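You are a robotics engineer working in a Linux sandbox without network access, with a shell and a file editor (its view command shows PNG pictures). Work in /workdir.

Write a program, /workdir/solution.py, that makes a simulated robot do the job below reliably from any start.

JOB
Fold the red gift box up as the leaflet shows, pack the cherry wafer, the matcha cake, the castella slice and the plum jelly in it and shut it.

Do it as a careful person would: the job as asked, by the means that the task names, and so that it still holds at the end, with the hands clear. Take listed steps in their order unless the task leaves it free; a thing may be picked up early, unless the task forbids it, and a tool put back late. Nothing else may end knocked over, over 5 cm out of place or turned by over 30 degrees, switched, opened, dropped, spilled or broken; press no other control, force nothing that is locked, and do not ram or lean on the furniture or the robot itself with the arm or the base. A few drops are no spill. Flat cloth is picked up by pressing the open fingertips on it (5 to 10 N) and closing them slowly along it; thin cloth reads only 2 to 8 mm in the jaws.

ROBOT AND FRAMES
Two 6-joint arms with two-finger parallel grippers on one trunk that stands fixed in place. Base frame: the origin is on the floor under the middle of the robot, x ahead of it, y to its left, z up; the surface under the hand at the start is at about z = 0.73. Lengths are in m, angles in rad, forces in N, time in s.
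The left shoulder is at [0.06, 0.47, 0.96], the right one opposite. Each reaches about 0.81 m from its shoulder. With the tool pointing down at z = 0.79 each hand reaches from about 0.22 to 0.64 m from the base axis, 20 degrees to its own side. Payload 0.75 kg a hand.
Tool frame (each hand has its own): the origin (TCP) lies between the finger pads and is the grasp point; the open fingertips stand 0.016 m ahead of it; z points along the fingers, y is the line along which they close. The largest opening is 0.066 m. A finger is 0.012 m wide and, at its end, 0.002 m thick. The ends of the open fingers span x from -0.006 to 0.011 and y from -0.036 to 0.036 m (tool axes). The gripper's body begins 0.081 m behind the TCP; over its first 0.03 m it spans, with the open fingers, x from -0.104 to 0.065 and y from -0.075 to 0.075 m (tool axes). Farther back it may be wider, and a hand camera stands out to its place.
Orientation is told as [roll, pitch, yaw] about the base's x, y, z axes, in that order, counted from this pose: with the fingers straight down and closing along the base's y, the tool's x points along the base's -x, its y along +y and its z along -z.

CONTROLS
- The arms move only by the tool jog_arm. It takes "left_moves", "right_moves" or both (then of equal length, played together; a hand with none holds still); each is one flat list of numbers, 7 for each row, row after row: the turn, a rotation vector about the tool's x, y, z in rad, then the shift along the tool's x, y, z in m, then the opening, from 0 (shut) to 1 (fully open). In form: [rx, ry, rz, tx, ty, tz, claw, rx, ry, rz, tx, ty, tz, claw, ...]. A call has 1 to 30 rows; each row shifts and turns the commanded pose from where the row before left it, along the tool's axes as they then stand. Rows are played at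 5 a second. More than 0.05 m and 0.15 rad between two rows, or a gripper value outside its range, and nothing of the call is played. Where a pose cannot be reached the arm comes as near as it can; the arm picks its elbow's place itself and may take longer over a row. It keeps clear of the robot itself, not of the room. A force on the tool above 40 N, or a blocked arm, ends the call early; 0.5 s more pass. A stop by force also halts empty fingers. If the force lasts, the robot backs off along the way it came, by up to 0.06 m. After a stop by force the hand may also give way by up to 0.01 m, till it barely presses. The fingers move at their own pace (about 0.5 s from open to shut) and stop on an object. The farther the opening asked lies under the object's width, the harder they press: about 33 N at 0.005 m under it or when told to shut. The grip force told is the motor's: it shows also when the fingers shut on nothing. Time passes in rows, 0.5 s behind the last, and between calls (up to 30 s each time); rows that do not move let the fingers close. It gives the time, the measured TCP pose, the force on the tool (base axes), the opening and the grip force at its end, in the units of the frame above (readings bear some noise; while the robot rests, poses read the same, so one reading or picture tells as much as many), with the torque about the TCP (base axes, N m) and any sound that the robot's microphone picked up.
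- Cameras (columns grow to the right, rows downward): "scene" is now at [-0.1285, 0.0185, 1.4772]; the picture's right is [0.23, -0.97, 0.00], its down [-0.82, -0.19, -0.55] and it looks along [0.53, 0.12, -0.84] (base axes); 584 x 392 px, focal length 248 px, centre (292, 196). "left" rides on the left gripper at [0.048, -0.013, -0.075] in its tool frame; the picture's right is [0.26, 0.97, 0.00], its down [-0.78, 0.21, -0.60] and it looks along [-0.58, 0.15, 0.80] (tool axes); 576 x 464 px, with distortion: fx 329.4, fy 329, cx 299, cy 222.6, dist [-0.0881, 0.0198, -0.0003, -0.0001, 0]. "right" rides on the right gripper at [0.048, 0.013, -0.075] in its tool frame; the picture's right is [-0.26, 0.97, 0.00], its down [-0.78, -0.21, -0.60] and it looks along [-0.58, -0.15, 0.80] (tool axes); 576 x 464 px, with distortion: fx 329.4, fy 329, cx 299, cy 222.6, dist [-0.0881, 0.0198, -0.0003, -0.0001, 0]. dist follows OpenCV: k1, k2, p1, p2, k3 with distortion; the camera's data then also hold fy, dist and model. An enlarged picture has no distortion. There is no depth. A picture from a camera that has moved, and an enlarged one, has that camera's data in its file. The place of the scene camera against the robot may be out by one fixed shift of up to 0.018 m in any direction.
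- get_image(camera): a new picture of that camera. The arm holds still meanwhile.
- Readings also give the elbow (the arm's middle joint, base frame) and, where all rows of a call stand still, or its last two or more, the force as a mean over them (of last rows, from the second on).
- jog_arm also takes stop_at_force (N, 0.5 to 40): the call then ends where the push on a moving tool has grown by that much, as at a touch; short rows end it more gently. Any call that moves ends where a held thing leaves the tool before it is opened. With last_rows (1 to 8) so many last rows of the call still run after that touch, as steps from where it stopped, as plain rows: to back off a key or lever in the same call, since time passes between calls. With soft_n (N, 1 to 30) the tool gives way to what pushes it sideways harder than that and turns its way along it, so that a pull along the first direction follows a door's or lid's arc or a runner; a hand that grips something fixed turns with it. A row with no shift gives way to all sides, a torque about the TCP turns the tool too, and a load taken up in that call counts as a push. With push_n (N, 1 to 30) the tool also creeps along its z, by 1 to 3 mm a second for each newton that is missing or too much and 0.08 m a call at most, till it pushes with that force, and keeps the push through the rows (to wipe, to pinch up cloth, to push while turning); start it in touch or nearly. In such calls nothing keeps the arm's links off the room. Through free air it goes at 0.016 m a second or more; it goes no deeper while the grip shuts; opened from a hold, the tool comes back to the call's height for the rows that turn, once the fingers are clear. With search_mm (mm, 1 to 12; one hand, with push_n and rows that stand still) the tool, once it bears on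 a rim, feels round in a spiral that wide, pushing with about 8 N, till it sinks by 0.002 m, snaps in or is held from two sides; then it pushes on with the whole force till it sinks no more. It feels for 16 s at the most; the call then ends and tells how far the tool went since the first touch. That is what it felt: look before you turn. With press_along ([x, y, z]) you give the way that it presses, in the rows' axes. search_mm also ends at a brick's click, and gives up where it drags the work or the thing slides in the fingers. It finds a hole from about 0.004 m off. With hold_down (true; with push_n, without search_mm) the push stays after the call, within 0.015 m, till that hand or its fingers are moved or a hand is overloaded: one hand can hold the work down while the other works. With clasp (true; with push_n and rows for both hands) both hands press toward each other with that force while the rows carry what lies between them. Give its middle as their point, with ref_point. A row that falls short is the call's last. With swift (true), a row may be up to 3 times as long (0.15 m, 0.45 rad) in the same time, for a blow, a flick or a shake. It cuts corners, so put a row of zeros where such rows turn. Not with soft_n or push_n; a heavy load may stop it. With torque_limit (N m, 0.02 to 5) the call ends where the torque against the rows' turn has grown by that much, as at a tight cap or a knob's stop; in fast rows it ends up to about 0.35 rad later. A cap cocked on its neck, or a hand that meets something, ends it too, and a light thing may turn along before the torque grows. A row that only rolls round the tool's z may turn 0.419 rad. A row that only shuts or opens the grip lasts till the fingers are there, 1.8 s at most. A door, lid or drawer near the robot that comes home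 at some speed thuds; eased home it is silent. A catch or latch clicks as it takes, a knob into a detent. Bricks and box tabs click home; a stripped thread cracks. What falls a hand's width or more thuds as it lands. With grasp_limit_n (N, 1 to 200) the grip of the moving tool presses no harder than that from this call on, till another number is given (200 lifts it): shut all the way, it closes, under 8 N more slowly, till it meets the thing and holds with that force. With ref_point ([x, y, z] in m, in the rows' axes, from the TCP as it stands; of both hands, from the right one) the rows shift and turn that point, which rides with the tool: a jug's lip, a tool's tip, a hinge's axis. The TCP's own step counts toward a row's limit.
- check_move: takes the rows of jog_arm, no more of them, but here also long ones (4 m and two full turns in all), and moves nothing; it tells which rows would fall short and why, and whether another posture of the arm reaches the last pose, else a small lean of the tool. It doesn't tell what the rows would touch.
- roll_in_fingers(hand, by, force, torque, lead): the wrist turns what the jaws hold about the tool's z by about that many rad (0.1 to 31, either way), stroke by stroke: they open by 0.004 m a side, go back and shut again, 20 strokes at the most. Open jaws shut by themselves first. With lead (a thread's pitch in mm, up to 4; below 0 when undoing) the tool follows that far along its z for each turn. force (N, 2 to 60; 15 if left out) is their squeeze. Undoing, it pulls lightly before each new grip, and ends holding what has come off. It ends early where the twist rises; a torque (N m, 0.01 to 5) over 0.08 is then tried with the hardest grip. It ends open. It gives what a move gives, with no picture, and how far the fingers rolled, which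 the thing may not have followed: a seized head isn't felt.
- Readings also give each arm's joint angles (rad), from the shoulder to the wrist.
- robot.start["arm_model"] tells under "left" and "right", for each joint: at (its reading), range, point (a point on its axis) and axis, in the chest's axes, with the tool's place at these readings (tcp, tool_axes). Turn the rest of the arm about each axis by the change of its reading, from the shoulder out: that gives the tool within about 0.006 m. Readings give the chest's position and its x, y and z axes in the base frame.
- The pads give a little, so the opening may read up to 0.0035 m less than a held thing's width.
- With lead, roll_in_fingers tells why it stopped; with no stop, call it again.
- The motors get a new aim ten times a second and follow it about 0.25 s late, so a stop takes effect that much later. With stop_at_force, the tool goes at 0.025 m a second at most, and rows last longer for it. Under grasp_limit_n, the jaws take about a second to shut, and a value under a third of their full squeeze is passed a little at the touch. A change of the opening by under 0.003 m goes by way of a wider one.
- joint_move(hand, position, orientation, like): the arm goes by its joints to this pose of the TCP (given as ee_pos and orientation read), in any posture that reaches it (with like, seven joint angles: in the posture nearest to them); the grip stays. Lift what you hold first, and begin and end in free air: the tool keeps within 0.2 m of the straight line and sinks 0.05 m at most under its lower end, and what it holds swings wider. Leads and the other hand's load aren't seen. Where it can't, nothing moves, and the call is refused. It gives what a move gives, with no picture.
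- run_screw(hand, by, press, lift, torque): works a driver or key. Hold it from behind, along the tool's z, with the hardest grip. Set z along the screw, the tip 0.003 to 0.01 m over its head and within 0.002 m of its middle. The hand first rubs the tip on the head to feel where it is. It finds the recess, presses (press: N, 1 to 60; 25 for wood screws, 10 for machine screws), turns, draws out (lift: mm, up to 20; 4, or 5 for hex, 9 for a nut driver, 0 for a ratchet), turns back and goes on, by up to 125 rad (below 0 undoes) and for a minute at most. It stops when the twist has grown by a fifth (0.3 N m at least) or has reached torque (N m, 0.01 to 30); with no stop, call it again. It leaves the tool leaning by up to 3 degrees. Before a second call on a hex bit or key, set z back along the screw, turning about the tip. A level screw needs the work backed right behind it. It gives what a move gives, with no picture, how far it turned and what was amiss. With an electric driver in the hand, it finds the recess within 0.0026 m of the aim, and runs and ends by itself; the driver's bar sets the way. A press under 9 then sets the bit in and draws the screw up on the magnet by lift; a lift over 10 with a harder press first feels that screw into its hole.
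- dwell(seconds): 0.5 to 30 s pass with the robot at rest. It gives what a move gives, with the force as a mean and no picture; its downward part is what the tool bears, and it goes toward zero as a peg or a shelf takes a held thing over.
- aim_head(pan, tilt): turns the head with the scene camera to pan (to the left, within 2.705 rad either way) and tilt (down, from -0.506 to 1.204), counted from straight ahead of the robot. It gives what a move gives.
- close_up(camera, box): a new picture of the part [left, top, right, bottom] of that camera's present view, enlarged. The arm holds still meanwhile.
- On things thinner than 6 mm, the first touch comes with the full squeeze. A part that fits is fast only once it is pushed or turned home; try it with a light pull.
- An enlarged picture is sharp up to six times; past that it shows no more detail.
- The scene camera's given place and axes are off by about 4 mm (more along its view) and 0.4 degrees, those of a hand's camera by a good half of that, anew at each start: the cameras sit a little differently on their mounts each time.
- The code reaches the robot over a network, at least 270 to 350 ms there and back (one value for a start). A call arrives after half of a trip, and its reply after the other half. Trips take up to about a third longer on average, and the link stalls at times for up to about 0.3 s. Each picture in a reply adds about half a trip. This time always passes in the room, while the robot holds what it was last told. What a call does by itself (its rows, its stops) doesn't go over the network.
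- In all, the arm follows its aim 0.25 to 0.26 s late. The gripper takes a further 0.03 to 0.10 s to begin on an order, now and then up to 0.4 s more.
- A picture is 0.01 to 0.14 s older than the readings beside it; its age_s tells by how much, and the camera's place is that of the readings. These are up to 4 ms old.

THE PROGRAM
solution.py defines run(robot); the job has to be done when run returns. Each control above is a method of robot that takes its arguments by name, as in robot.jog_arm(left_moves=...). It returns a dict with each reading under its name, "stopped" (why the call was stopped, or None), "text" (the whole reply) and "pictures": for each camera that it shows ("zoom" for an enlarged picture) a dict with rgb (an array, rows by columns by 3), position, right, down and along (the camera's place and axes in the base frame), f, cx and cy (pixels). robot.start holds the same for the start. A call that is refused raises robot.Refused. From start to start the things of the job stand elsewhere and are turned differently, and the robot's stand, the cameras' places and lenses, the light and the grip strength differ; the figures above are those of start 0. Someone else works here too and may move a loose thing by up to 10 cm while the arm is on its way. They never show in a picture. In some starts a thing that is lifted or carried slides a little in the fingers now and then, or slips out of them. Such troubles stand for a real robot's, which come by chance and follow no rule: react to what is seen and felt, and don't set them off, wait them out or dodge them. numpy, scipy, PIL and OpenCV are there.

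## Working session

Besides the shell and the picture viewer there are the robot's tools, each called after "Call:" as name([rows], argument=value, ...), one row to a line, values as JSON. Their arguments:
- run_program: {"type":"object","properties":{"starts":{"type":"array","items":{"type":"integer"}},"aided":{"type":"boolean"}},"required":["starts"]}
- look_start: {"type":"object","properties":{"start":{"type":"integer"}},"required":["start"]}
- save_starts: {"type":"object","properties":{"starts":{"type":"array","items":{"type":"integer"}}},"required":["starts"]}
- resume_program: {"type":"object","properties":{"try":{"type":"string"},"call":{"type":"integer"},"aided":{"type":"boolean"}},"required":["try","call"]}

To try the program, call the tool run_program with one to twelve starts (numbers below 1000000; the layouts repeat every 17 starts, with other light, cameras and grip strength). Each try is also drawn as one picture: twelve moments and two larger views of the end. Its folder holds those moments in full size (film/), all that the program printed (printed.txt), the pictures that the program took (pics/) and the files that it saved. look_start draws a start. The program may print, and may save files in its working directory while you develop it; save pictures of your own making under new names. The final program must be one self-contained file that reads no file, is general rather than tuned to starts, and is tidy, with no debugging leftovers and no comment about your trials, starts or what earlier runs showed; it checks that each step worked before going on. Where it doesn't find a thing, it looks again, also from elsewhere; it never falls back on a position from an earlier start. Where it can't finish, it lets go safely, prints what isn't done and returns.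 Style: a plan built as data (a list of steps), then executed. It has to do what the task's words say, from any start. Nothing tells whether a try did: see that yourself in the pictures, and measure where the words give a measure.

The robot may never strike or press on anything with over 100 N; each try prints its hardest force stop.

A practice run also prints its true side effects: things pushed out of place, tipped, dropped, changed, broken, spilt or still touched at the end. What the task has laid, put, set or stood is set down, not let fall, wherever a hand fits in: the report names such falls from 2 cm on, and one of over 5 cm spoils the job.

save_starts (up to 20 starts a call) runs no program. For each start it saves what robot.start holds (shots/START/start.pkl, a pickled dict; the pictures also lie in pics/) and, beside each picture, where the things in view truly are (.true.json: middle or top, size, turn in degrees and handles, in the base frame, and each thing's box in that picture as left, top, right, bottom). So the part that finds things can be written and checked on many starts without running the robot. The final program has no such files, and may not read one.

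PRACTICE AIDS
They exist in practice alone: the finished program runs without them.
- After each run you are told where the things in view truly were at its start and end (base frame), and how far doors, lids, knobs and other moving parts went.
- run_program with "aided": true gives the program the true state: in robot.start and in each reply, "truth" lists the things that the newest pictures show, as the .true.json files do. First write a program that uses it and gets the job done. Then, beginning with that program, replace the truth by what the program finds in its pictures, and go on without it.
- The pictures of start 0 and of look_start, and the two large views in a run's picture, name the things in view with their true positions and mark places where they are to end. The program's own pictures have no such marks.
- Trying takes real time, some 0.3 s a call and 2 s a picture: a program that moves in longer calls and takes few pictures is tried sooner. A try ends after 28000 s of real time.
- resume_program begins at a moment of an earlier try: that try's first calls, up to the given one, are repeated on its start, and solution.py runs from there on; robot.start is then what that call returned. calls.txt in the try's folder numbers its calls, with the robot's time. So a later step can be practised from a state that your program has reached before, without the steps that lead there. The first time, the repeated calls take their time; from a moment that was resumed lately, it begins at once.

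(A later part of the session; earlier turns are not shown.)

```bash
cd /workdir && cat src/h_plan.py src/i_work.py src/l_run.py
```

```text
from g_ways import *  # DEV
# --------------------------------------------------- choosing how and where

# The gripper as balls: middles in tool axes and radii (mm).
BALLS = np.array([(-2, 0, -10, 14), (-5, 0, -35, 24), (-5, 0, -65, 30), (0, -55, -96, 23), (0, 0, -96, 30),
                  (0, 55, -96, 23), (55, 0, -72, 24), (-76, 0, -115, 33), (0, 0, -140, 40), (0, 0, -200, 35)]) * MM
FOREARM = 0.045
SLAB = (0.178, 0.845)       # the robot's own top plate ends at this x and lies under this z
# Places that the box may be slid to: x, y and yaw.
PLACES = np.array(list(product(np.arange(0.34, 0.49, 0.02), np.arange(-0.16, 0.11, 0.02),
                               np.radians(np.arange(-35, 21, 5)))))


def balls(tcp, rot):
    """Middles of the balls that make up the gripper."""
    return tcp[..., None, :] + BALLS[:, :3] @ np.swapaxes(rot, -1, -2)


def body(arm, tcp, rot):
    """Middles and radii of the balls that make up a gripper and its forearm along a path."""
    hand = balls(tcp, rot)
    wrist, elbow = hand[:, -1:], arm.elbow(arm.postures(tcp, rot)[0][0])[:, None]
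    middles = np.concatenate([hand, wrist + vec(0.15, 0.3, 0.5, 0.75)[:, None] * (elbow - wrist)], 1)
    return middles.reshape(-1, 3), np.tile(np.r_[BALLS[:, 3], [FOREARM] * 4], len(tcp))


def crowding(first, second):
    """How near two bodies come (over 1 is doubtful)."""
    return excess((cdist(first[0], second[0]) - first[1][:, None] - second[1]).min(), 0.035, 0.015)


class Move:
    """A hand's part in a step: build(box, *option) gives its path for each of some options."""

    def __init__(self, hand, build, *choices):
        self.hand, self.build, self.options = hand, build, list(product(*choices))
        self.option = self.options[0]

    def path(self, box):
        return self.build(box, *self.option)

    def trials(self, box):
        """The tool poses of each option, with those of coming and going."""
        paths = (self.build(box, *option) for option in self.options)
        return [poses([path[0].backed(), *path, path[-1].backed()]) for path in paths]


class Planner(Bench):
    """Picks, for the moves of a step, their options and the box's place so that the arms work at ease."""

    failures = 0            # how often the present step has failed
    tried = trying = ()     # the hands and options with which it has failed, and those in use now

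    def strain(self, name, tcp, rot):
        """How ill paths of tool poses suit an arm, the robot's own body and the table (over 1 is doubtful)."""
        middles = balls(tcp, rot)
        slab = (np.maximum(middles[..., 0] - SLAB[0], middles[..., 2] - SLAB[1]) - BALLS[:, 3]).min((-1, -2))
        table = (middles[..., 2] - TABLE - BALLS[:, 3])[..., 3:].min((-1, -2))
        things = self.room.gap(middles, BALLS[:, 3]).min((-1, -2))
        return (self.hands[name].postures(tcp, rot)[1].min(0) + excess(slab, 0.015, 0.002)
                + excess(table, 0.015, 0.004) + excess(things, 0.012, 0.002))

    def shifted(self, places):
        """Rotations and shifts that take the box from where it lies to each of some places."""
        side = self.box.side
        spins = turns(UP, side * (places[:, 2] - self.box.place[2]))
        return spins, places * (1, side, 0) + TABLE * UP - spins @ self.box.origin

    def rims(self, places):
        """Points along the card's edges with the box at each of some places."""
        spins, shifts = self.shifted(places)
        return self.box.rim(6) @ np.swapaxes(spins, 1, 2) + shifts[:, None]

    def cramp(self, places):
        """How ill the box fits on the table at each of some places (over 1 is doubtful)."""
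        points, lid = self.rims(places), places[:, 0] - 0.2 * np.sin(places[:, 2])
        return (excess(self.room.gap(points).min(1), 0.02, 0.008) + excess(points[..., 0].min(1), 0.2, 0.19)
                + excess(np.minimum(places[:, 0], lid + 0.02) - self.room.front, 0.08, 0.06))

    def brushing(self, starts, ends):
        """How much the box brushes other things on its straight ways between places (over 1 is doubtful)."""
        near = [excess(self.room.gap(self.rims(starts + s * (ends - starts))).min(1), 0.016, 0.005)
                for s in np.linspace(0.05, 0.95, 10)]
        return np.mean(near, 0) * np.linalg.norm((ends - starts) * (1, 1, 0.3), axis=1) / 0.02

    def way_to(self, place):
        """The place to slide the box to first, so that on its way to another it passes what stands on the table."""
        here = self.box.place[None]
        if self.brushing(here, place)[0] < 0.5:
            return place
        stops = np.vstack([place, PLACES[self.cramp(PLACES) < 1.5]])
        cost = sum(self.brushing(end, stops) + np.linalg.norm((stops - end) * (2, 2, 0.4), axis=1)
                   for end in (here, place))
        print('  via', np.round(cost[0], 1), np.round(cost.min(), 1), np.round(stops[cost.argmin()] * (1, 1, 57.3), 3))  # DEV
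        return place if cost[0] < cost.min() + 0.4 else stops[cost.argmin()]

    def weigh(self, moves, places, extra):
        """The least cost of some moves, with the place of the box and the options that give it."""
        spins, shifts = self.shifted(places)
        paths = [[(tcp @ np.swapaxes(spins, 1, 2) + shifts[:, None], spins[:, None] @ rot)
                  for tcp, rot in move.trials(self.box)] for move in moves]
        picks = np.array(list(product(*(range(len(own)) for own in paths))))
        total = extra + sum(np.array([self.strain(move.hand, *path) + 0.3 * self.tried.count((move.hand, option))
                                      for path, option in zip(own, move.options)])[pick]
                            for move, own, pick in zip(moves, paths, picks.T))
        best = (np.inf, None, None)
        for pick, place in zip(*np.unravel_index(np.argsort(total, None)[:1500], total.shape)):
            cost = total[pick, place]
            if cost >= best[0]:
                break
            if len(moves) > 1:
                cost += crowding(*(body(self.hands[move.hand], own[k][0][place], own[k][1][place])
                                   for move, own, k in zip(moves[:2], paths, picks[pick])))
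            if cost < best[0]:
                best = (cost, places[place], [move.options[k] for move, k in zip(moves, picks[pick])])
        return best

    def choose(self, moves):
        """Give some moves their best options for the box where it lies; gives their cost."""
        cost, _, options = self.weigh(moves, self.box.place[None], 0.0)
        for move, option in zip(moves, options):
            move.option = option
        return cost

    def best_place(self, teams):
        """A place for the box that suits one of some teams of moves better than the present one, if there is any."""
        here = min(map(self.choose, teams))
        fit = self.cramp(PLACES)
        places, fit = PLACES[fit < 1.5], fit[fit < 1.5]
        if here < 0.7 or not len(places):
            return None
        away = places - self.box.place
        fit += np.linalg.norm(away * (2, 2, 0.4), axis=1)
        fit += np.minimum(self.brushing(self.box.place, places) / 2, 0.5)
        cost, place, _ = min((self.weigh(team, places, fit) for team in teams), key=lambda best: best[0])
        print('  place', round(here, 1), '->', round(cost, 1), np.round(place * (1, 1, 57.3), 3))  # DEV
        return self.way_to(place) if cost < here - 0.5 else None
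from h_plan import *  # DEV
# ---------------------------------------------------------------- handling

CLEAR = 0.86                # fingertips this high pass over the box and the trays
LEANS = (-30, -15, 0, 15, 30)
BOTH = (1, -1)
DRAG = 9.0                  # N with which the fingertips press on the blank to slide it


class Handler(Planner):
    """Finding, holding, pinching and sliding the box."""

    box = room = None
    misfit = 0.0            # how well the box's drawing suited the last picture of it
    locked = ()             # creases that the front wall holds fast

    def locate(self, scanned=()):
        """Find the box and what stands round it anew; the scanned creases may be at any angle."""
        self.rest(*HANDS)
        box, fits = self.box, []
        loose = [name for name in PANELS if name not in ("floor", *self.locked)]
        for _ in range(3):
            scene = self.picture("scene")
            if fits:
                box = Sight(scene).search(self.box, 40)
                scanned = [name for name in loose if name in scanned or abs(box.angles[name]) > 10]
            chain = [name for name in ("back wall", "lid") if name in scanned]
            reach = [box.bent(dict(zip(chain, angles))).rim() for angles in product((0, 90), repeat=len(chain))]
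            sight = Sight(self.close_up(np.vstack([box.rim(), *reach]), 14))
            guesses = [sight.search(box, 12)] + ([sight.scan(box, chain)] if chain else [])
            box = min((sight.fit(guess, loose, scanned) for guess in guesses), key=sight.cost)
            fits.append((sight.misfit(box), box))
            self.saw(sight, box, loose, scanned)  # DEV
            if fits[-1][0] < 0.015:
                break
        misfit, box = min(fits, key=lambda fit: fit[0])
        if misfit > 0.08:
            raise Trouble("the box is not to be seen")
        self.box, self.room = box, Room(scene, [box.outline(name) for name in PANELS])
        self.misfit = misfit

    def approach(self, name, path):
        """Swing a hand to above the start of a path; the first hand to come checks that the box is still there."""
        first, check = path[0], all(map(self.rests, HANDS))
        self.leave(name)
        self.hands.swing(name, [first.but(p=vec(*first.p[:2], max(first.p[2], CLEAR - 0.03)), force=np.zeros(3)),
                                *path])
        if check and Sight(self.close_up(self.box.rim())).misfit(self.box) > self.misfit + 0.03:
            raise Trouble("the box has been moved")

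    def leave(self, name):
        """Take a hand up and out of the work."""
        way = self.hands[name].way
        if way.p[2] < CLEAR - 0.035:
            free = way.but(force=np.zeros(3), speed=0.1)
            back = way.backed()
            self.hands.move({name: [free, back, back.but(p=vec(*back.p[:2], CLEAR - 0.03), speed=0.2)]})

    def rests(self, name):
        return np.linalg.norm(self.hands[name].way.p - self.rest_way(name).p) < 0.04

    def rest(self, *names):
        for name in names:
            if not self.rests(name):
                self.leave(name)
                self.hands.swing(name, [self.rest_way(name)])
            if self.hands[name].doubtful:
                self.hands.jump(name, self.rest_way(name))

    def retreat(self):
        """Let go and take both hands out of the work, whatever has happened."""
        for action, name in product((self.let_go, self.rest), HANDS):
            try:
                if self.hands[name].adrift:
                    self.hands.jump(name, self.hands[name].way.but(0.05 * UP))
                if not self.rests(name):
                    action(name)
            except (Trouble, self.robot.Refused):
                if action == self.rest:
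                    self.hands.jump(name, self.rest_way(name))

    def holder(self, name, us, vs):
        """The move that holds the card down at one of some points."""
        headings = (-60, -30, 0) if name == self.box.lid_hand else (0, 30, 60)
        return Move(name, pressing, us, vs, (8, 22, 36), headings)

    def press(self, move, force):
        way = move.path(self.box)[0]
        self.approach(move.hand, [way])
        self.hands.move({move.hand: [way.but(0.01 * UP, speed=0.2), way, way.but(force=-force * UP)]})

    def holds(self, name, thickness=CARD):
        """Whether the jaws lie flat on card of this thickness; if they sit askew they take a new grip."""
        arm = self.hands[name]
        for _ in range(2):
            if arm.width < thickness + 0.7 * MM:
                break
            shut = arm.way.but(p=arm.way.p + arm.way.rot @ (TIP - arm.way.at), at=TIP)
            self.hands.move({name: [shut.but(gap=thickness + 0.014)] * 3 + [shut] * 2})
        return thickness - 2 * MM < arm.width < thickness + 0.7 * MM

    def seize(self, move, thickness=CARD):
        """Pinch the panel at the start of a move's path."""
        path = move.path(self.box)
        grip = path[0]
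        wide = grip.but(gap=0.04)
        before = wide.backed()
        self.approach(move.hand, [before, *path])
        self.hands.move({move.hand: [before, wide, grip, grip]})
        if not self.holds(move.hand, thickness):
            raise Trouble("the %s hand did not get hold of the card" % move.hand)

    def let_go(self, name):
        way = self.hands[name].way
        self.hands.move({name: [way.but(gap=max(way.gap, 0.035))] * 2}, grasp_limit_n=200)
        self.leave(name)

    def slide(self, place):
        """Slide the box to a place by one of its standing sides."""
        def build(box, wall, spot, along, lean, hand):
            return [Crease(box.at(box.place + s * (place - box.place)), wall, hand, spot, along, lean)
                    .holding(box.angles[wall]) for s in np.linspace(0, 1, 6)]

        walls = [wall for wall in ("near side", "far side") if self.box.angles[wall] > 35]
        moves = [Move(name, build, walls, (-40, 0, 40), BOTH, LEANS, [name]) for name in HANDS]
        move = min(moves, key=lambda move: self.choose([move]))
        print('  slide', move.option, round(self.choose([move]), 1))  # DEV
        self.seize(move)
        path = move.path(self.box)
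        self.hands.move({move.hand: path + path[-1:]})
        self.box = self.box.at(place)
        self.let_go(move.hand)

    def drag(self, place):
        """Slide the flat blank to a place with both hands pressing on it."""
        start = self.box.place

        def build(box, u, v, lean, heading):
            return [pressing(box.at(start + s * (place - start)), u, v, lean, heading)[0].but(speed=0.06)
                    for s in np.linspace(0, 1, 5)]

        moves = [self.holder(self.box.front_hand, (-50, 0, 50), (-150, -100)),
                 self.holder(self.box.lid_hand, (-50, 0, 50), (150, 220))]
        for move in moves:
            move.build = build
        print('  drag', self.choose(moves), [m.option for m in moves])  # DEV
        for move in moves:
            self.press(move, DRAG)
        paths = {move.hand: move.path(self.box) for move in moves}
        self.hands.move({name: [way.but(force=DRAG * (0.35 * unit(path[-1].p - path[0].p + 1e-9) - UP)) for way in path]
                         + [path[-1].but(force=-DRAG * UP)] for name, path in paths.items()})
        self.box = self.box.at(place)

    def stage(self, *teams):
        """Bring the box to where one of some teams of moves has it easy; gives that team, with its options chosen."""
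        for _ in range(5):
            place = self.best_place(teams)
            if place is None:
                break
            (self.slide if self.box.angles["near side"] > 35 else self.drag)(place)
            self.locate()
        team = min(teams, key=self.choose)
        print('  staged', round(self.choose(team), 1), [(m.hand[0], *m.option) for m in team])  # DEV
        self.trying = tuple((move.hand, move.option) for move in team)
        return team
from k_pack import *  # DEV
# ---------------------------------------------------------------- the plan

# A step: its words, its action with its arguments, the creases that it moves, and the test that it has worked.
# A step without a test checks itself as it goes.
Step = namedtuple("Step", "words action arguments creases test")
TRIES = 8


def folding(words, action, crease, least, *arguments):
    """A step that leaves a crease resting at some least angle."""
    return Step(words, action, arguments, (crease,), lambda job: job.box.angles[crease] >= least)


def creasing(side):
    """Laying a side over bends its ears back too."""
    ears = tuple(side.replace("side", ear) for ear in ("front ear", "back ear"))
    return folding("crease the " + side, Packer.crease_side, side, 86, side)._replace(creases=(side, *ears))


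def packing(name):
    return Step("pack the " + name, Packer.pack, (name,), (), lambda job: job.packed(name))


def lid_test(wall, total):
    return lambda job: (job.box.angles["back wall"] >= wall
                        and job.box.angles["back wall"] + job.box.angles["lid"] >= total)


PLAN = [
    folding("loosen the near side", Packer.heave, "near side", 13),
    folding("stand the near side up", Packer.fold_near_side, "near side", 45),
    folding("stand the far side up", Packer.fold_far_side, "far side", 45),
    creasing("near side"),
    creasing("far side"),
    *(folding("fold the %s in" % ear, Packer.fold_ear, ear, least, ear)
      for ear, least in (("near front ear", 72), ("far front ear", 72), ("near back ear", 83), ("far back ear", 83))),
    folding("stand the front wall up", Packer.raise_front, "front wall", 40),
    Step("roll the inner wall over", Packer.roll_front, (), (), lambda job: bool(job.locked)),
    Step("press the tabs home", Packer.press_tabs, (), (), None),
    *(step for wing in ("near wing", "far wing") for step in (
        folding("stand the %s up" % wing, Packer.fold_lid_panel, wing, 45, wing),
        folding("crease the " + wing, Packer.crease_wing, wing, 92, wing))),
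    folding("stand the flap up", Packer.fold_lid_panel, "flap", 40, "flap"),
    *map(packing, SWEETS),
    Step("raise the back wall", Packer.raise_lid, (), ("back wall", "lid"), lid_test(25, 35)),
    Step("shut the lid", Packer.shut_lid, (), ("back wall", "lid"), lid_test(80, 173)),
]


class Job(Packer):
    """Carries the plan out, looking after each step whether it has worked."""

    def begin(self):
        x, y, yaw = self.calibrate()
        side = 1 if np.cos(yaw) > 0 else -1
        self.box = Box(side, (x, side * y, side * wrap(yaw, np.pi)))

    def attempt(self, step):
        """Do a step once; gives what went wrong, if anything did."""
        trouble = None
        try:
            step.action(self, *step.arguments)
            self.rest(*HANDS)
        except (Trouble, self.robot.Refused) as error:
            trouble = str(error)
            self.retreat()
        if self.box:
            self.locate(step.creases)
        if step.test:
            return None if step.test(self) else trouble or "the pictures don't show it done"
        return trouble

    def perform(self, step):
        self.tried = ()
        for self.failures in range(TRIES):
            self.st('== ' + step.words)  # DEV
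            self.trying = ()
            trouble = self.attempt(step)
            if not trouble:
                return
            self.tried += self.trying
            print("Could not yet %s: %s." % (step.words, trouble))
        raise Trouble(trouble)


def run(robot):
    job, plan = Job(robot), [Step("find the box", Job.begin, (), (), None)] + PLAN
    for k, step in enumerate(plan):
        try:
            job.perform(step)
        except (Trouble, robot.Refused) as trouble:
            job.retreat()
            print("Stopped: %s. Not done: %s." % (trouble, "; ".join(rest.words for rest in plan[k:])))
            return
    print("The box is folded, packed and shut.")
```

```bash
cd /workdir && cat src/j_steps.py
```

```text
from i_work import *  # DEV
# ----------------------------------------------------------------- folding

SPRING = 0.585              # a crease comes back to this share of the farthest that it was bent
HOLD = 5.0                  # seconds for which a crease is held bent
ROLLED = {"front wall": 90.0, "wall top": 86.0, "inner wall": 94.0, "near front ear": 90.0, "far front ear": 90.0}
# Tucking the flap in: the lid's angle, the flap's, and the push on the flap (N).
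TUCK = ((68, 65, 1.5), (68, 78, 2.5), (68, 92, 3.0), (68, 104, 3.5), (74, 104, 3.5), (80, 104, 3.5))


class Folder(Handler):
    """The steps that fold the box."""

    def wait(self, seconds):
        self.hands.take(self.robot.dwell(seconds=seconds))

    def expect(self, angles):
        self.box = self.box.bent(angles)

    def tipper(self, name, pivot, angle, spots=(50,)):
        """The move that pinches a standing side and tips the box about a line across it."""
        def build(box, wall, spot, along, lean):
            grip = Crease(box, wall, name, spot, along, lean).holding(box.angles[wall])
            return [grip, box.tipped(grip, pivot, angle * (1 + 0.2 * min(self.failures, 2)))]

        walls = [wall for wall in ("near side", "far side") if self.box.angles[wall] > 35]
        return Move(name, build, walls, spots, BOTH, LEANS)

    def lifter(self, name, panel, spots, top):
        """The move that takes a panel whose edge is held off the table and bends it up."""
        def build(box, *option):
            crease = Crease(box, panel, name, *option)
            return crease.slip_under() + crease.scoop() + crease.bend(SCOOP, top)

        return Move(name, build, spots, BOTH, (-40, -20, 0, 20, 40))

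    def scoop_up(self, panel, tipper, lifter):
        """One hand tips the box, the other takes the panel that this lifts off the table."""
        self.seize(tipper)
        crease = Crease(self.box, panel, lifter.hand, *lifter.option)
        level, tipped = tipper.path(self.box)
        self.approach(lifter.hand, lifter.path(self.box))
        self.hands.move({tipper.hand: tipped})
        self.st('tipped', tipper.hand)  # DEV
        self.hands.move({lifter.hand: crease.slip_under()})
        self.hands.move({tipper.hand: level})
        self.hands.move({lifter.hand: crease.scoop()})
        self.st('scoop', lifter.hand)  # DEV
        if not self.holds(lifter.hand):
            raise Trouble("the %s hand did not get under the %s" % (lifter.hand, panel))
        return crease

    def heave(self):
        """One hand holds the near side down while the other swings the blank up, so that the side keeps a bend."""
        front, lid, top = self.box.front_hand, self.box.lid_hand, 52

        def build(box, *option):
            return Crease(box, "far side", front, *option).heave(top)

        lifter = self.lifter(lid, "near side", (-40, 0, 40), 70)
        teams = [(Move(front, build, [spot], BOTH), Move(lid, pressing, [-116], [spot + 15], (8, 22), (-90, -120)),
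                  lifter) for spot in (-50, -25, 0)]
        swing, hold, _ = self.stage(*teams)
        path = swing.path(self.box)
        self.press(hold, 15)
        self.approach(front, path)
        still = self.hands[lid].way
        self.hands.move({front: path, lid: [still] * 4 + [still.but(force=still.force - path[6].force / 2)]})
        self.wait(HOLD)
        self.st('heaved', front)  # DEV
        free = path[8].but(force=np.zeros(3))
        self.hands.move({front: path[:7:-1] + [free, free.but(0.015 * self.box.basis[:, 0])],
                         lid: [self.hands[lid].way] * 5 + [still]})
        self.st('down', front)  # DEV
        self.hands.move({lid: still.but(0.015 * UP, force=np.zeros(3), speed=0.02)})
        self.rest(front)
        self.expect({"near side": 21.0})

    def stand_up(self, crease, top):
        """Bend a pinched panel to this angle and let it go where it will rest."""
        self.hands.move({crease.hand: crease.bend(SCOOP, top)})
        self.wait(HOLD)
        self.hands.move({crease.hand: crease.bend(top, SPRING * top)})
        self.let_go(crease.hand)
        self.expect({crease.name: SPRING * top})
        self.st('free', crease.hand)  # DEV

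    def crease_hard(self, panel, top, teams):
        """One hand pins the card while the other lays a standing panel over to this angle and holds it there.

        For each hand, teams gives the spots along the crease for it, and the points for the other hand."""
        def build(box, *option):
            return Crease(box, panel, *option).flatten(box.angles[panel], top)

        move, hold = self.stage(*((Move(hand, build, [hand], spots, BOTH, LEANS), self.holder(OTHER[hand], us, vs))
                                  for hand, (spots, us, vs) in teams.items()))
        self.press(hold, 12)
        path = move.path(self.box)
        self.approach(move.hand, path)
        self.hands.move({move.hand: path})
        crease, arm = Crease(self.box, panel, *move.option), self.hands[move.hand]
        for _ in range(6):
            self.wait(1.5)
            short = top - crease.angle_under(*arm.tip(arm.way.at))
            self.st('short %.1f' % short, move.hand)  # DEV
            if short < 2:
                break
            self.hands.move({move.hand: arm.way.but(force=arm.way.force - min(0.25 * short, 2.5) * UP)})
        self.wait(HOLD - 1.5)
        self.st('over', move.hand)  # DEV
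        back = [way.but(force=np.zeros(3)) for way in build(self.box.bent({panel: SPRING * top}), *move.option)[::-1]]
        self.hands.move({move.hand: back})
        self.expect({panel: SPRING * top})
        self.st('free', move.hand)  # DEV

    def crease_side(self, panel):
        away = -np.sign(PANELS[panel][1][0])
        self.crease_hard(panel, 155, {self.box.front_hand: ((-50, -25), (50 * away,), (45, 70)),
                                      self.box.lid_hand: ((25, 50), (50 * away,), (-45, -70))})
        self.expect({panel.replace("side", ear): -32.0 for ear in ("front ear", "back ear")})

    def fold_near_side(self):
        lifter, hold = self.stage((self.lifter(self.box.lid_hand, "near side", (0, 40), 70),
                                   self.holder(self.box.front_hand, (60, 116), (-10, 20))))
        crease = Crease(self.box, "near side", lifter.hand, *lifter.option)
        self.press(hold, 10)
        self.approach(lifter.hand, lifter.path(self.box))
        set_at = self.box.angles["near side"]
        self.hands.move({lifter.hand: crease.slip_under(set_at, 7, 5.5) + crease.lift(set_at)})
        self.st('scoop', lifter.hand)  # DEV
        if not self.holds(lifter.hand):
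            raise Trouble("the %s hand did not get under the near side" % lifter.hand)
        self.rest(hold.hand)
        self.stand_up(crease, 110)

    def fold_far_side(self):
        tipper = self.tipper(self.box.lid_hand, 134, 7)
        lifter = self.lifter(self.box.front_hand, "far side", (-55, -30), 90)
        self.stage((tipper, lifter))
        crease = self.scoop_up("far side", tipper, lifter)
        self.let_go(tipper.hand)
        self.rest(tipper.hand)
        self.stand_up(crease, 110)

    def fold_ear(self, panel):
        """One hand pins the card while the other turns an ear so far in that it will rest square to its side."""
        front, lid = self.box.front_hand, self.box.lid_hand
        top = (147 if "front" in panel else 158) + 2 * min(self.failures, 3)

        def build(box, facing):
            return ear_ways(box, panel, facing, box.angles[panel], top)

        fold, hold = self.stage((Move(front, build, BOTH), self.holder(lid, (0,), (170, 210))),
                                (Move(lid, build, BOTH), self.holder(front, (0,), (-160,))))
        hand = fold.hand
        self.press(hold, 10)
        self.seize(fold)
        self.hands.move({hand: fold.path(self.box)})
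        self.wait(HOLD)
        self.st('fold', hand)  # DEV
        self.hands.move({hand: ear_ways(self.box, panel, *fold.option, top, SPRING * top)})
        self.let_go(hand)
        self.expect({panel: SPRING * top})
        self.st('free', hand)  # DEV

    def raise_front(self):
        tipper = self.tipper(self.box.lid_hand, 82, 5)
        lifter = self.lifter(self.box.front_hand, "front wall", (-40, 0, 40), 92)
        self.stage((tipper, lifter))
        crease = self.scoop_up("front wall", tipper, lifter)
        self.hands.move({lifter.hand: crease.bend(SCOOP, 92)})
        self.wait(HOLD)
        self.st('front', lifter.hand)  # DEV
        self.hands.move({lifter.hand: crease.bend(92, 60)})
        self.let_go(lifter.hand)
        self.let_go(tipper.hand)
        self.expect({"front wall": SPRING * 90})

    def roll_front(self):
        """One hand rolls the inner wall over the ears; the other pins the floor, then presses the tabs home."""
        front, lid = self.box.front_hand, self.box.lid_hand
        bent = self.box.angles["wall top"] + self.box.angles["inner wall"] > 45

        def build(box, *option):
            return Crease(box, "front wall", front, *option).roll(bent)

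        move, top = self.stage(*((Move(front, build, [25 * side], BOTH, LEANS),
                                  Move(lid, topping, [-65 * side], (10, 25, 40), (0, 15, 30), BOTH)) for side in BOTH))
        crease, path = Crease(self.box, "front wall", front, *move.option), move.path(self.box)
        hold = self.holder(lid, (0,), (50, 70))
        self.choose([Move(front, lambda box: path), hold])
        self.press(hold, 12)
        self.approach(front, path)
        self.hands.heard = ""
        self.hands.move({front: path})
        self.expect({"wall top": 45.0, "inner wall": 60.0})
        self.wait(2.0)
        self.st('rolled', front)  # DEV
        self.hands.move({front: crease.work_down()})
        for _ in range(4):
            self.hands.move({front: crease.squeeze()})
            self.st('squeezed', front)  # DEV
            if self.hands[front].width < 10.5 * MM:
                break
        else:
            raise Trouble("the inner wall did not close on the front wall")
        self.press(top, 12)
        for grip, force in ((6, 15), (3, 18), (2, 22)):
            self.hands.move({lid: self.hands[lid].way.but(force=-force * UP)})
            self.hands.move({front: [self.hands[front].way] * 5}, grasp_limit_n=grip)
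            self.st('pressed', front, lid)  # DEV
            if "click" in self.hands.heard:
                break
        self.hands.move({front: [crease.way(4, 12, crease.upright(90), 16)] * 3})
        self.wait(2.0)
        self.st('opened', front, lid)  # DEV
        self.rest(lid)
        self.let_go(front)
        self.rest(*HANDS)
        sight = Sight(self.close_up(self.box.rim(), 14))
        self.box = min((sight.fit(box, list(ROLLED)) for box in (self.box, self.box.bent(ROLLED))), key=sight.cost)
        if self.box.angles["front wall"] > 78:
            self.expect(ROLLED)
            self.locked = tuple(ROLLED)

    def press_tabs(self):
        """The fingertips press on the doubled front wall, at other spots until its tabs have been heard to click."""
        top, = self.stage(*([Move(name, topping, (-50, 0, 50), (0, 20), (-15, 0, 15), BOTH)] for name in HANDS))
        for v in (-76, -73, -78, -71):
            top.option = (*top.option[:4], v)
            self.press(top, 14)
            for force in (20, 26, 0):
                self.hands.move({top.hand: self.hands[top.hand].way.but(force=-force * UP)})
                self.wait(1.0)
                self.st('tabs', top.hand)  # DEV
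            if "click" in self.hands.heard:
                return
        print("The tabs were not heard to click.")

    def fold_lid_panel(self, panel):
        """The box is tipped onto its front edge, so that a wing or the flap can be taken and stood up."""
        tipper = self.tipper(self.box.front_hand, -82, -5 if panel == "flap" else -7, (0, 40))
        lifter = self.lifter(self.box.lid_hand, panel, (-20, 0, 20), 100)
        self.stage((tipper, lifter))
        crease = self.scoop_up(panel, tipper, lifter)
        self.let_go(tipper.hand)
        self.rest(tipper.hand)
        self.stand_up(crease, 95 if panel == "flap" else 110)

    def crease_wing(self, panel):
        u = PANELS[panel][1][0]
        self.crease_hard(panel, 165, {self.box.lid_hand: ((0, 20), (-0.5 * u, 0), (145,))})

    def raise_lid(self):
        """One hand holds the box by a side, the other gets under the lid's end and carries it up."""
        front, lid = self.box.front_hand, self.box.lid_hand

        def build(box, *option):
            return Crease(box, "back wall", lid, *option).raise_lid()

        tipper, lifter = self.stage((self.tipper(front, -82, -5, (-30,)),
                                     Move(lid, build, (-30, 0, 30), BOTH, (-20, 0, 20))))
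        self.seize(tipper)
        level, tipped = tipper.path(self.box)
        path = lifter.path(self.box)
        self.approach(lid, path)
        self.hands.move({front: tipped})
        self.hands.move({lid: path[:3]})
        self.hands.move({front: level.but(force=-6 * UP)})
        self.hands.move({lid: path[3:]})
        self.wait(2.0)
        self.st('held', front, lid)  # DEV
        self.hands.move({lid: path[-2:6:-1]})
        self.leave(lid)
        self.let_go(front)
        self.expect({"back wall": 53.0, "lid": 4.0})

    def shut_lid(self):
        """One hand pushes the lid over; the other first backs the box, then folds the flap in."""
        front, lid, angles = self.box.front_hand, self.box.lid_hand, self.box.angles

        def pushing(box, *option):
            crease = Crease(box, "back wall", lid, 0, *option)
            return crease.shut_lid(angles["back wall"], angles["lid"]) + [crease.astride(a) for a in (70, 80, 90)]

        def tucking(box, *option):
            crease, flap = Crease(box, "back wall", front, 0, *option), angles["flap"]
            return [crease.way(168, 24, crease.upright(135)), crease.on_flap(50, flap, 12).but(speed=0.15),
                    crease.on_flap(56, flap), crease.on_flap(62, flap), crease.on_flap(68, flap, 0, 0.5)] + [
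                        crease.on_flap(a, max(b, flap), 0, load) for a, b, load in TUCK]

        push, tuck = self.stage((Move(lid, pushing, BOTH, (-20, 0, 20)), Move(front, tucking, BOTH, (-20, 0, 20))))
        crease = Crease(self.box, "back wall", lid, 0, *push.option)
        path, (stop, *folds) = push.path(self.box), tuck.path(self.box)
        self.approach(front, [stop.backed(), stop, *folds])
        self.hands.move({front: [stop.backed(), stop]})
        self.approach(lid, path)
        self.hands.move({lid: path[:-3]})
        self.expect({"back wall": 55.0, "lid": 35.0})
        self.st('astride', lid)  # DEV
        out = stop.but(crease.basis @ vec(40, 0, 30) * MM)
        self.hands.move({front: [out, out.but(0.1 * UP, speed=0.15), *folds[:4]]})
        self.st('flap', lid, front)  # DEV
        for (angle, _, _), way in zip(TUCK, folds[4:]):
            self.hands.move({lid: crease.astride(angle - 4), front: way})
            self.st('tuck', lid, front)  # DEV
        self.hands.move({lid: crease.astride(80, 3)})
        self.hands.move({front: folds[-1].but(crease.basis @ vec(25, 0, 12) * MM, force=np.zeros(3))})
        self.st('off', lid, front)  # DEV
        for angle, load in ((85, 4), (90, 6), (90, 10)):
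            self.hands.move({lid: crease.astride(angle, load)})
        self.rest(front)
        self.st('down', lid)  # DEV
        self.hands.move({lid: crease.astride(90, 0).but(0.02 * UP, speed=0.02)})
        self.expect({"back wall": 90.0, "lid": 90.0, "flap": 88.0})
```

```bash
cd /workdir && cat src/k_pack.py; cat build.py; cat lg.sh sm.sh
```

```text
from j_steps import *  # DEV
import pickle  # DEV
# ----------------------------------------------------------------- packing

GRIP = 12                   # N with which a sweet is held
MARGIN = 20 * MM            # by which a carried sweet clears what it passes
GLIMPSED, SEEN, FLAT = 0.2, 0.45, 0.8       # scores from which a sweet is worth a look, is seen, and surely lies flat
SWEET_LEANS = (0, -20, 20)


def sweet_way(name, middle, across, lean):
    """The open jaws round a sweet with this middle, closing along a level line."""
    across = unit(across * (1, 1, 0) + 1e-6)
    along = np.cross(UP, across)
    rot = axes(along * sind(lean) - UP * cosd(lean), across)
    return Way(middle - 4.5 * MM * UP + 6 * MM * sind(lean) * along, rot, min(SWEETS[name].width * MM + 0.018, JAW))


def level_widths(name, find):
    """The most nearly level lines along which the jaws can span a sweet."""
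    widths = find.rot.T[:1 + (SWEETS[name].width == SWEETS[name].length)]
    return widths[np.abs(widths[:, 2]) < np.abs(widths[:, 2]).min() + 0.2]


def slot(box, name):
    """Where a sweet's middle is to be in the box."""
    sweet = SWEETS[name]
    v = 64 - sweet.length / 2 if sweet.hand == box.lid_hand else sweet.length / 2 - 59
    return box.point(sweet.u, v, (CARD + THICK / 2) / MM)


def putting(box, name, facing, lean):
    return sweet_way(name, slot(box, name), facing * box.basis[:, 0], lean)


def hanging(name, find, grip, rot):
    """The corners of a held sweet, counted from the fingertips, once the hand has turned to these axes."""
    return (sweet_corners(name, find.middle, find.rot) - grip.p) @ grip.rot @ rot.T


def setting(box, name, find, grip, rot):
    """The waypoint at which a held sweet touches the floor of the box so that, let go, it lies at its place."""
    corners, along = hanging(name, find, grip, rot), np.cross(UP, rot[:, 1])
    middle, low = corners.mean(0), corners[corners[:, 2].argmin()]
    lie = (middle - low) @ along
    rest = vec(*middle[:2], low[2] + THICK / 2) + (np.sign(lie) * SWEETS[name].length * MM / 2 - lie) * along
    return Way(slot(box, name) - rest, rot, speed=0.03)


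class Packer(Folder):
    """The steps that put the sweets into the box."""

    def look_closely(self, name, point):
        return spot_sweet(self.close_up(point + vec((0.06, 0.06, 0.01), (-0.06, -0.06, -0.01))), name, point)

    def find_sweet(self, name):
        """The scene camera looks for a sweet; failing that, each hand's camera, from its rest and over the table."""
        guesses = sweet_guesses(self.picture("scene"), name, self.room.outline)
        find = best_find(self.look_closely(name, guess) for guess in guesses)
        for hand, y in product(HANDS, (0.43, 0.15)):
            if find.score > SEEN:
                break
            self.hands.swing(hand, [self.rest_way(hand).but(p=vec(0.32, SIDE[hand] * y, 0.96))])
            view = self.picture(hand)
            guesses = sweet_guesses(view, name, self.room.outline)
            find = best_find([find, *(spot_sweet(view, name, guess) for guess in guesses)])
            self.rest(hand)
        if find.score < GLIMPSED:
            raise Trouble("the %s is not to be seen" % name)
        return find

    def survey(self, hand, name, find):
        """A hand's camera looks at a sweet from several sides, to tell whether it is tilted or lies on something."""
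        views, aim = [], vec(*find.middle[:2], LYING + 0.01)
        for roll in (-70, 0, 70):
            rot = leaning(self.hands[hand], aim, 12, 0, roll)
            self.hands.swing(hand, [Way(aim - rot @ vec(-0.04, 0, 0.11), rot, JAW)])
            views.append(self.picture(hand))
            views[-1].hidden |= self.box.hides(views[-1], aim)
        fit = fit_sweet(views, name, aim)
        pickle.dump((views, name, aim, self.robot.last.get('truth')), open('s%d.pkl' % self.robot.n, 'wb'))  # DEV
        if fit.score < SEEN:
            raise Trouble("the %s is not where it was" % name)
        print('  survey', round(fit.score, 2), np.round((fit.middle - find.middle) * 1e3), np.round(fit.rot[2], 2))  # DEV
        if abs(fit.rot[2, 2]) > cosd(15) and fit.middle[2] < LYING + 0.008:
            return best_find(spot_sweet(view, name, vec(*fit.middle[:2], LYING)) for view in views)
        return fit

    def packed(self, name):
        """Whether a sweet is seen lying at its place in the box."""
        find = self.look_closely(name, slot(self.box, name))
        print('  packed?', name, round(find.score, 2), np.round(self.box.basis.T @ (find.middle - slot(self.box, name)) * 1e3))  # DEV
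        return find.score > 0.55 and np.linalg.norm(find.middle - slot(self.box, name)) < 0.014

    def clearance(self, points):
        """How far points on the table are from the card that stands up."""
        rim = self.box.rim(16)
        return cdist(np.array(points)[:, :2], rim[rim[:, 2] > TABLE + 0.015, :2]).min(1)

    def carriage(self, name, find, grip, rot):
        """The path that takes a held sweet to its place in the box, no higher than it must."""
        place, rim = setting(self.box, name, find, grip, rot), self.box.rim(16)
        ways = [grip.towards(place, s) for s in np.linspace(0, 1, 15)]
        near = cdist([way.p[:2] for way in ways], rim[:, :2]) < 0.045 + np.linalg.norm(place.p - grip.p) / 14
        tops = np.maximum.accumulate(np.where(near, rim[:, 2], LYING + THICK / 2).max(1))
        return [way.but(p=vec(*way.p[:2], top + MARGIN - hanging(name, find, grip, way.rot)[:, 2].min()), gap=0.0,
                        speed=0.15) for way, top in zip(ways, tops)] + [place]

    def fetching(self, hand, name, find):
        """The easiest path to look at a sweet, take it and put it into the box."""
        def path(across, lean, *put):
            grip = sweet_way(name, find.middle, across, lean)
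            look = grip.but(grip.rot @ vec(0.015, 0, -0.095))
            return [look, grip, *self.carriage(name, find, grip, putting(self.box, name, *put).rot)]

        def cost(path):
            grip, spin = path[1], path[-1].rot @ path[1].rot.T
            fingers = [grip.p + side * grip.gap / 2 * grip.rot[:, 1] for side in BOTH]
            tilt = np.arccos(min(abs(spin[2] @ find.rot[:, 2]), 1.0))
            return (self.hands[hand].postures(*poses(path))[1].min() + 6 * tilt + np.hypot(*grip.rot[:2, 2])
                    + excess(np.linalg.norm(turn_of(spin)), 0.5, 3.0)
                    + excess(self.clearance(fingers).min(), 0.025, 0.012))

        takes = [side * axis for side in BOTH for axis in level_widths(name, find)]
        return min((path(*option) for option in product(takes, SWEET_LEANS, BOTH, SWEET_LEANS)), key=cost)

    def pack(self, name):
        find = self.find_sweet(name)
        hand = HANDS[int(find.middle[1] < 0)]
        self.stage((Move(hand, lambda box, *put: [putting(box, name, *put)], BOTH, SWEET_LEANS),))
        for _ in range(3):
            self.approach(hand, self.fetching(hand, name, find))
            before, find = find, spot_sweet(self.picture(hand), name, find.middle)
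            print('  sweet', name, round(before.score, 2), round(find.score, 2), np.round((find.middle - before.middle) * 1e3))  # DEV
            if np.linalg.norm(find.middle - before.middle) < 0.008 or find.score < GLIMPSED:
                break
        if find.score < FLAT:
            find = self.survey(hand, name, find)
        path = self.fetching(hand, name, find)
        self.approach(hand, path)
        try:
            if self.grasp(hand, name, find, path[1]):
                return self.carry(hand, name, find, path[-1].rot)
        finally:
            self.set_down(hand, path[1], path[-1])
        self.nudge(hand, name, find, path[1].rot)
        raise Trouble("the %s lay so that the jaws could not take it" % name)

    def sink(self, hand, goal):
        """Lower a hand to a waypoint in short steps, stopping where something bars its way; tells if it got there."""
        arm = self.hands[hand]
        self.hands.move({hand: goal.but(p=vec(*goal.p[:2], max(goal.p[2] + 0.045, LYING + 0.07)))})
        for height in (0.045, 0.032, 0.02, 0.01, 0.0):
            self.hands.move({hand: goal.but(height * UP, speed=0.06)})
            if arm.tip()[0][2] > arm.way.p[2] + 5 * MM:
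                return False
        return True

    def grasp(self, hand, name, find, grip):
        """Take a sweet; tells whether the jaws hold it across its width."""
        arm = self.hands[hand]
        if abs(level_widths(name, find)[0, 2]) > 0.55 or not self.sink(hand, grip.but(2 * MM * UP)):
            return False
        self.hands.move({hand: [arm.way.but(gap=0.0)] * 3}, grasp_limit_n=GRIP)
        self.st('grip', hand)  # DEV
        if arm.width < 5 * MM:
            raise Trouble("the %s is not where it was" % name)
        return self.grips(hand, name)

    def grips(self, hand, name):
        return abs(self.hands[hand].width - SWEETS[name].width * MM) < 5 * MM

    def carry(self, hand, name, find, rot):
        """Take a held sweet over the box, see how it hangs in the jaws by then, and lower it to its place."""
        arm = self.hands[hand]
        grip = Way(*arm.tip())
        find = find._replace(middle=find.middle + grip.rot[:, 1] * (grip.rot[:, 1] @ (grip.p - find.middle)))
        *over, place = self.carriage(name, find, grip, rot)
        self.hands.move({hand: over}, carrying=True)
        self.st('leg', hand)  # DEV
        if not self.grips(hand, name):
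            raise Trouble("the %s slipped in the %s hand" % (name, hand))
        view, now = self.picture(hand), Way(*arm.tip())
        middle = now.p + hanging(name, find, grip, now.rot).mean(0)
        seen = spot_sweet(view, name, middle)
        print('  held', round(seen.score, 2), np.round(self.box.basis.T @ (seen.middle - middle) * 1e3))  # DEV
        if seen.score > SEEN and abs(find.rot[2, 2]) > cosd(15):
            along = np.cross(UP, rot[:, 1])
            place = place.but(along * (along @ (middle - seen.middle)))
        self.hands.move({hand: [place.but(p=vec(*place.p[:2], arm.way.p[2]), speed=0.1),
                                place.but(0.015 * UP, speed=0.1), place]}, carrying=True)
        self.st('leg', hand)  # DEV

    def nudge(self, hand, name, find, rot):
        """The fingertips come down on a sweet that is hemmed in or lies ill, and draw it towards free room."""
        shifts = 0.04 * turns(UP, np.radians(np.arange(0, 360, 45)))[..., 0]
        room = np.minimum(self.clearance(find.middle + shifts), 0.06) + 0.008 * (np.arange(8) == 3 * self.failures % 8)
        height = sweet_corners(name, find.middle, find.rot)[:, 2].max()
        self.sink(hand, Way(vec(*find.middle[:2], height - 0.01), rot, 0.012))
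        self.hands.move({hand: self.hands[hand].way.but(shifts[room.argmax()], speed=0.04)})
        self.st('nudged', hand)  # DEV

    def set_down(self, hand, *places):
        """Open the jaws; what they still hold high up is first taken to the nearest of some places."""
        arm = self.hands[hand]
        goal = min(places, key=lambda way: np.linalg.norm(way.p - arm.way.p)).but(gap=0.0, speed=0.05)
        if arm.way.gap < 0.01 and arm.width > 0.015 and arm.way.p[2] > goal.p[2] + 0.015:
            self.hands.move({hand: [goal.but(p=vec(*goal.p[:2], arm.way.p[2])), goal]})
        free = arm.way.but(gap=min(max(arm.width, 0.02) + 0.01, JAW))
        self.hands.move({hand: [free] * 4 + [free.but(p=vec(*free.p[:2], CLEAR - 0.03), speed=0.1)]}, grasp_limit_n=200)
import re,sys
ORDER='a_geometry b_arm c_vision d_calibrate e_robot f_box f_sight g_ways h_plan i_work j_steps k_pack l_run'.split()
DOC='''"""Folds the red gift box as its leaflet shows, packs the four sweets and shuts the lid.

The flat blank serves to calibrate both arms and all cameras. Then the steps of PLAN are carried out in turn; after each
one the box's drawing is fitted to a picture, and a step that has not worked is done again."""
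'''
parts=[]
for n in ORDER:
    L=[l for l in open('/workdir/src/%s.py'%n).read().splitlines() if not l.rstrip().endswith('# DEV')]
    parts.append('\n'.join(L).strip('\n'))
out=DOC+'\n'+'\n\n\n'.join(parts)+'\n'
open(sys.argv[1] if len(sys.argv)>1 else '/workdir/solution.py','w').write(out)
print(len(out.splitlines()),'lines; long:',[k+1 for k,l in enumerate(out.splitlines()) if len(l)>120])
#!/bin/bash
# lg.sh RUNDIRGLOB [from] [to] [width]: compact log
d=$(ls -d /workdir/runs/$1* | tail -1); sed 's/np\.int64//g;s/np\.float64//g;s/box \[[^]]*\] -*[0-9]* tilt 0;*//;s/front wall/fw/g;s/wall top/wt/g;s/inner wall \([0-9-]\)/iw \1/g;s/front ear \([0-9-]\)/fe \1/g;s/back ear \([0-9-]\)/be \1/g;s/lid wing/wing/g;s/  */ /g' $d/log.txt | sed -n "${2:-1},${3:-\$}p" | cut -c1-${4:-150}
#!/bin/bash
# summary of runs: sm.sh first_run_number [last]
for d in /workdir/runs/*; do n=$(basename $d); k=$((10#${n%%_*})); if [ $k -ge $1 ] && [ $k -le ${2:-999} ]; then
echo "--- $n: $(grep -c '^==' $d/log.txt) steps, last: $(grep '^==' $d/log.txt | tail -1 | cut -c1-50)"; grep -nE '^(Could|GAVE|END|FAULT|Trace|Stopped|The box|[A-Za-z]*Error)' $d/log.txt | cut -c1-${3:-150}; fi; done
```

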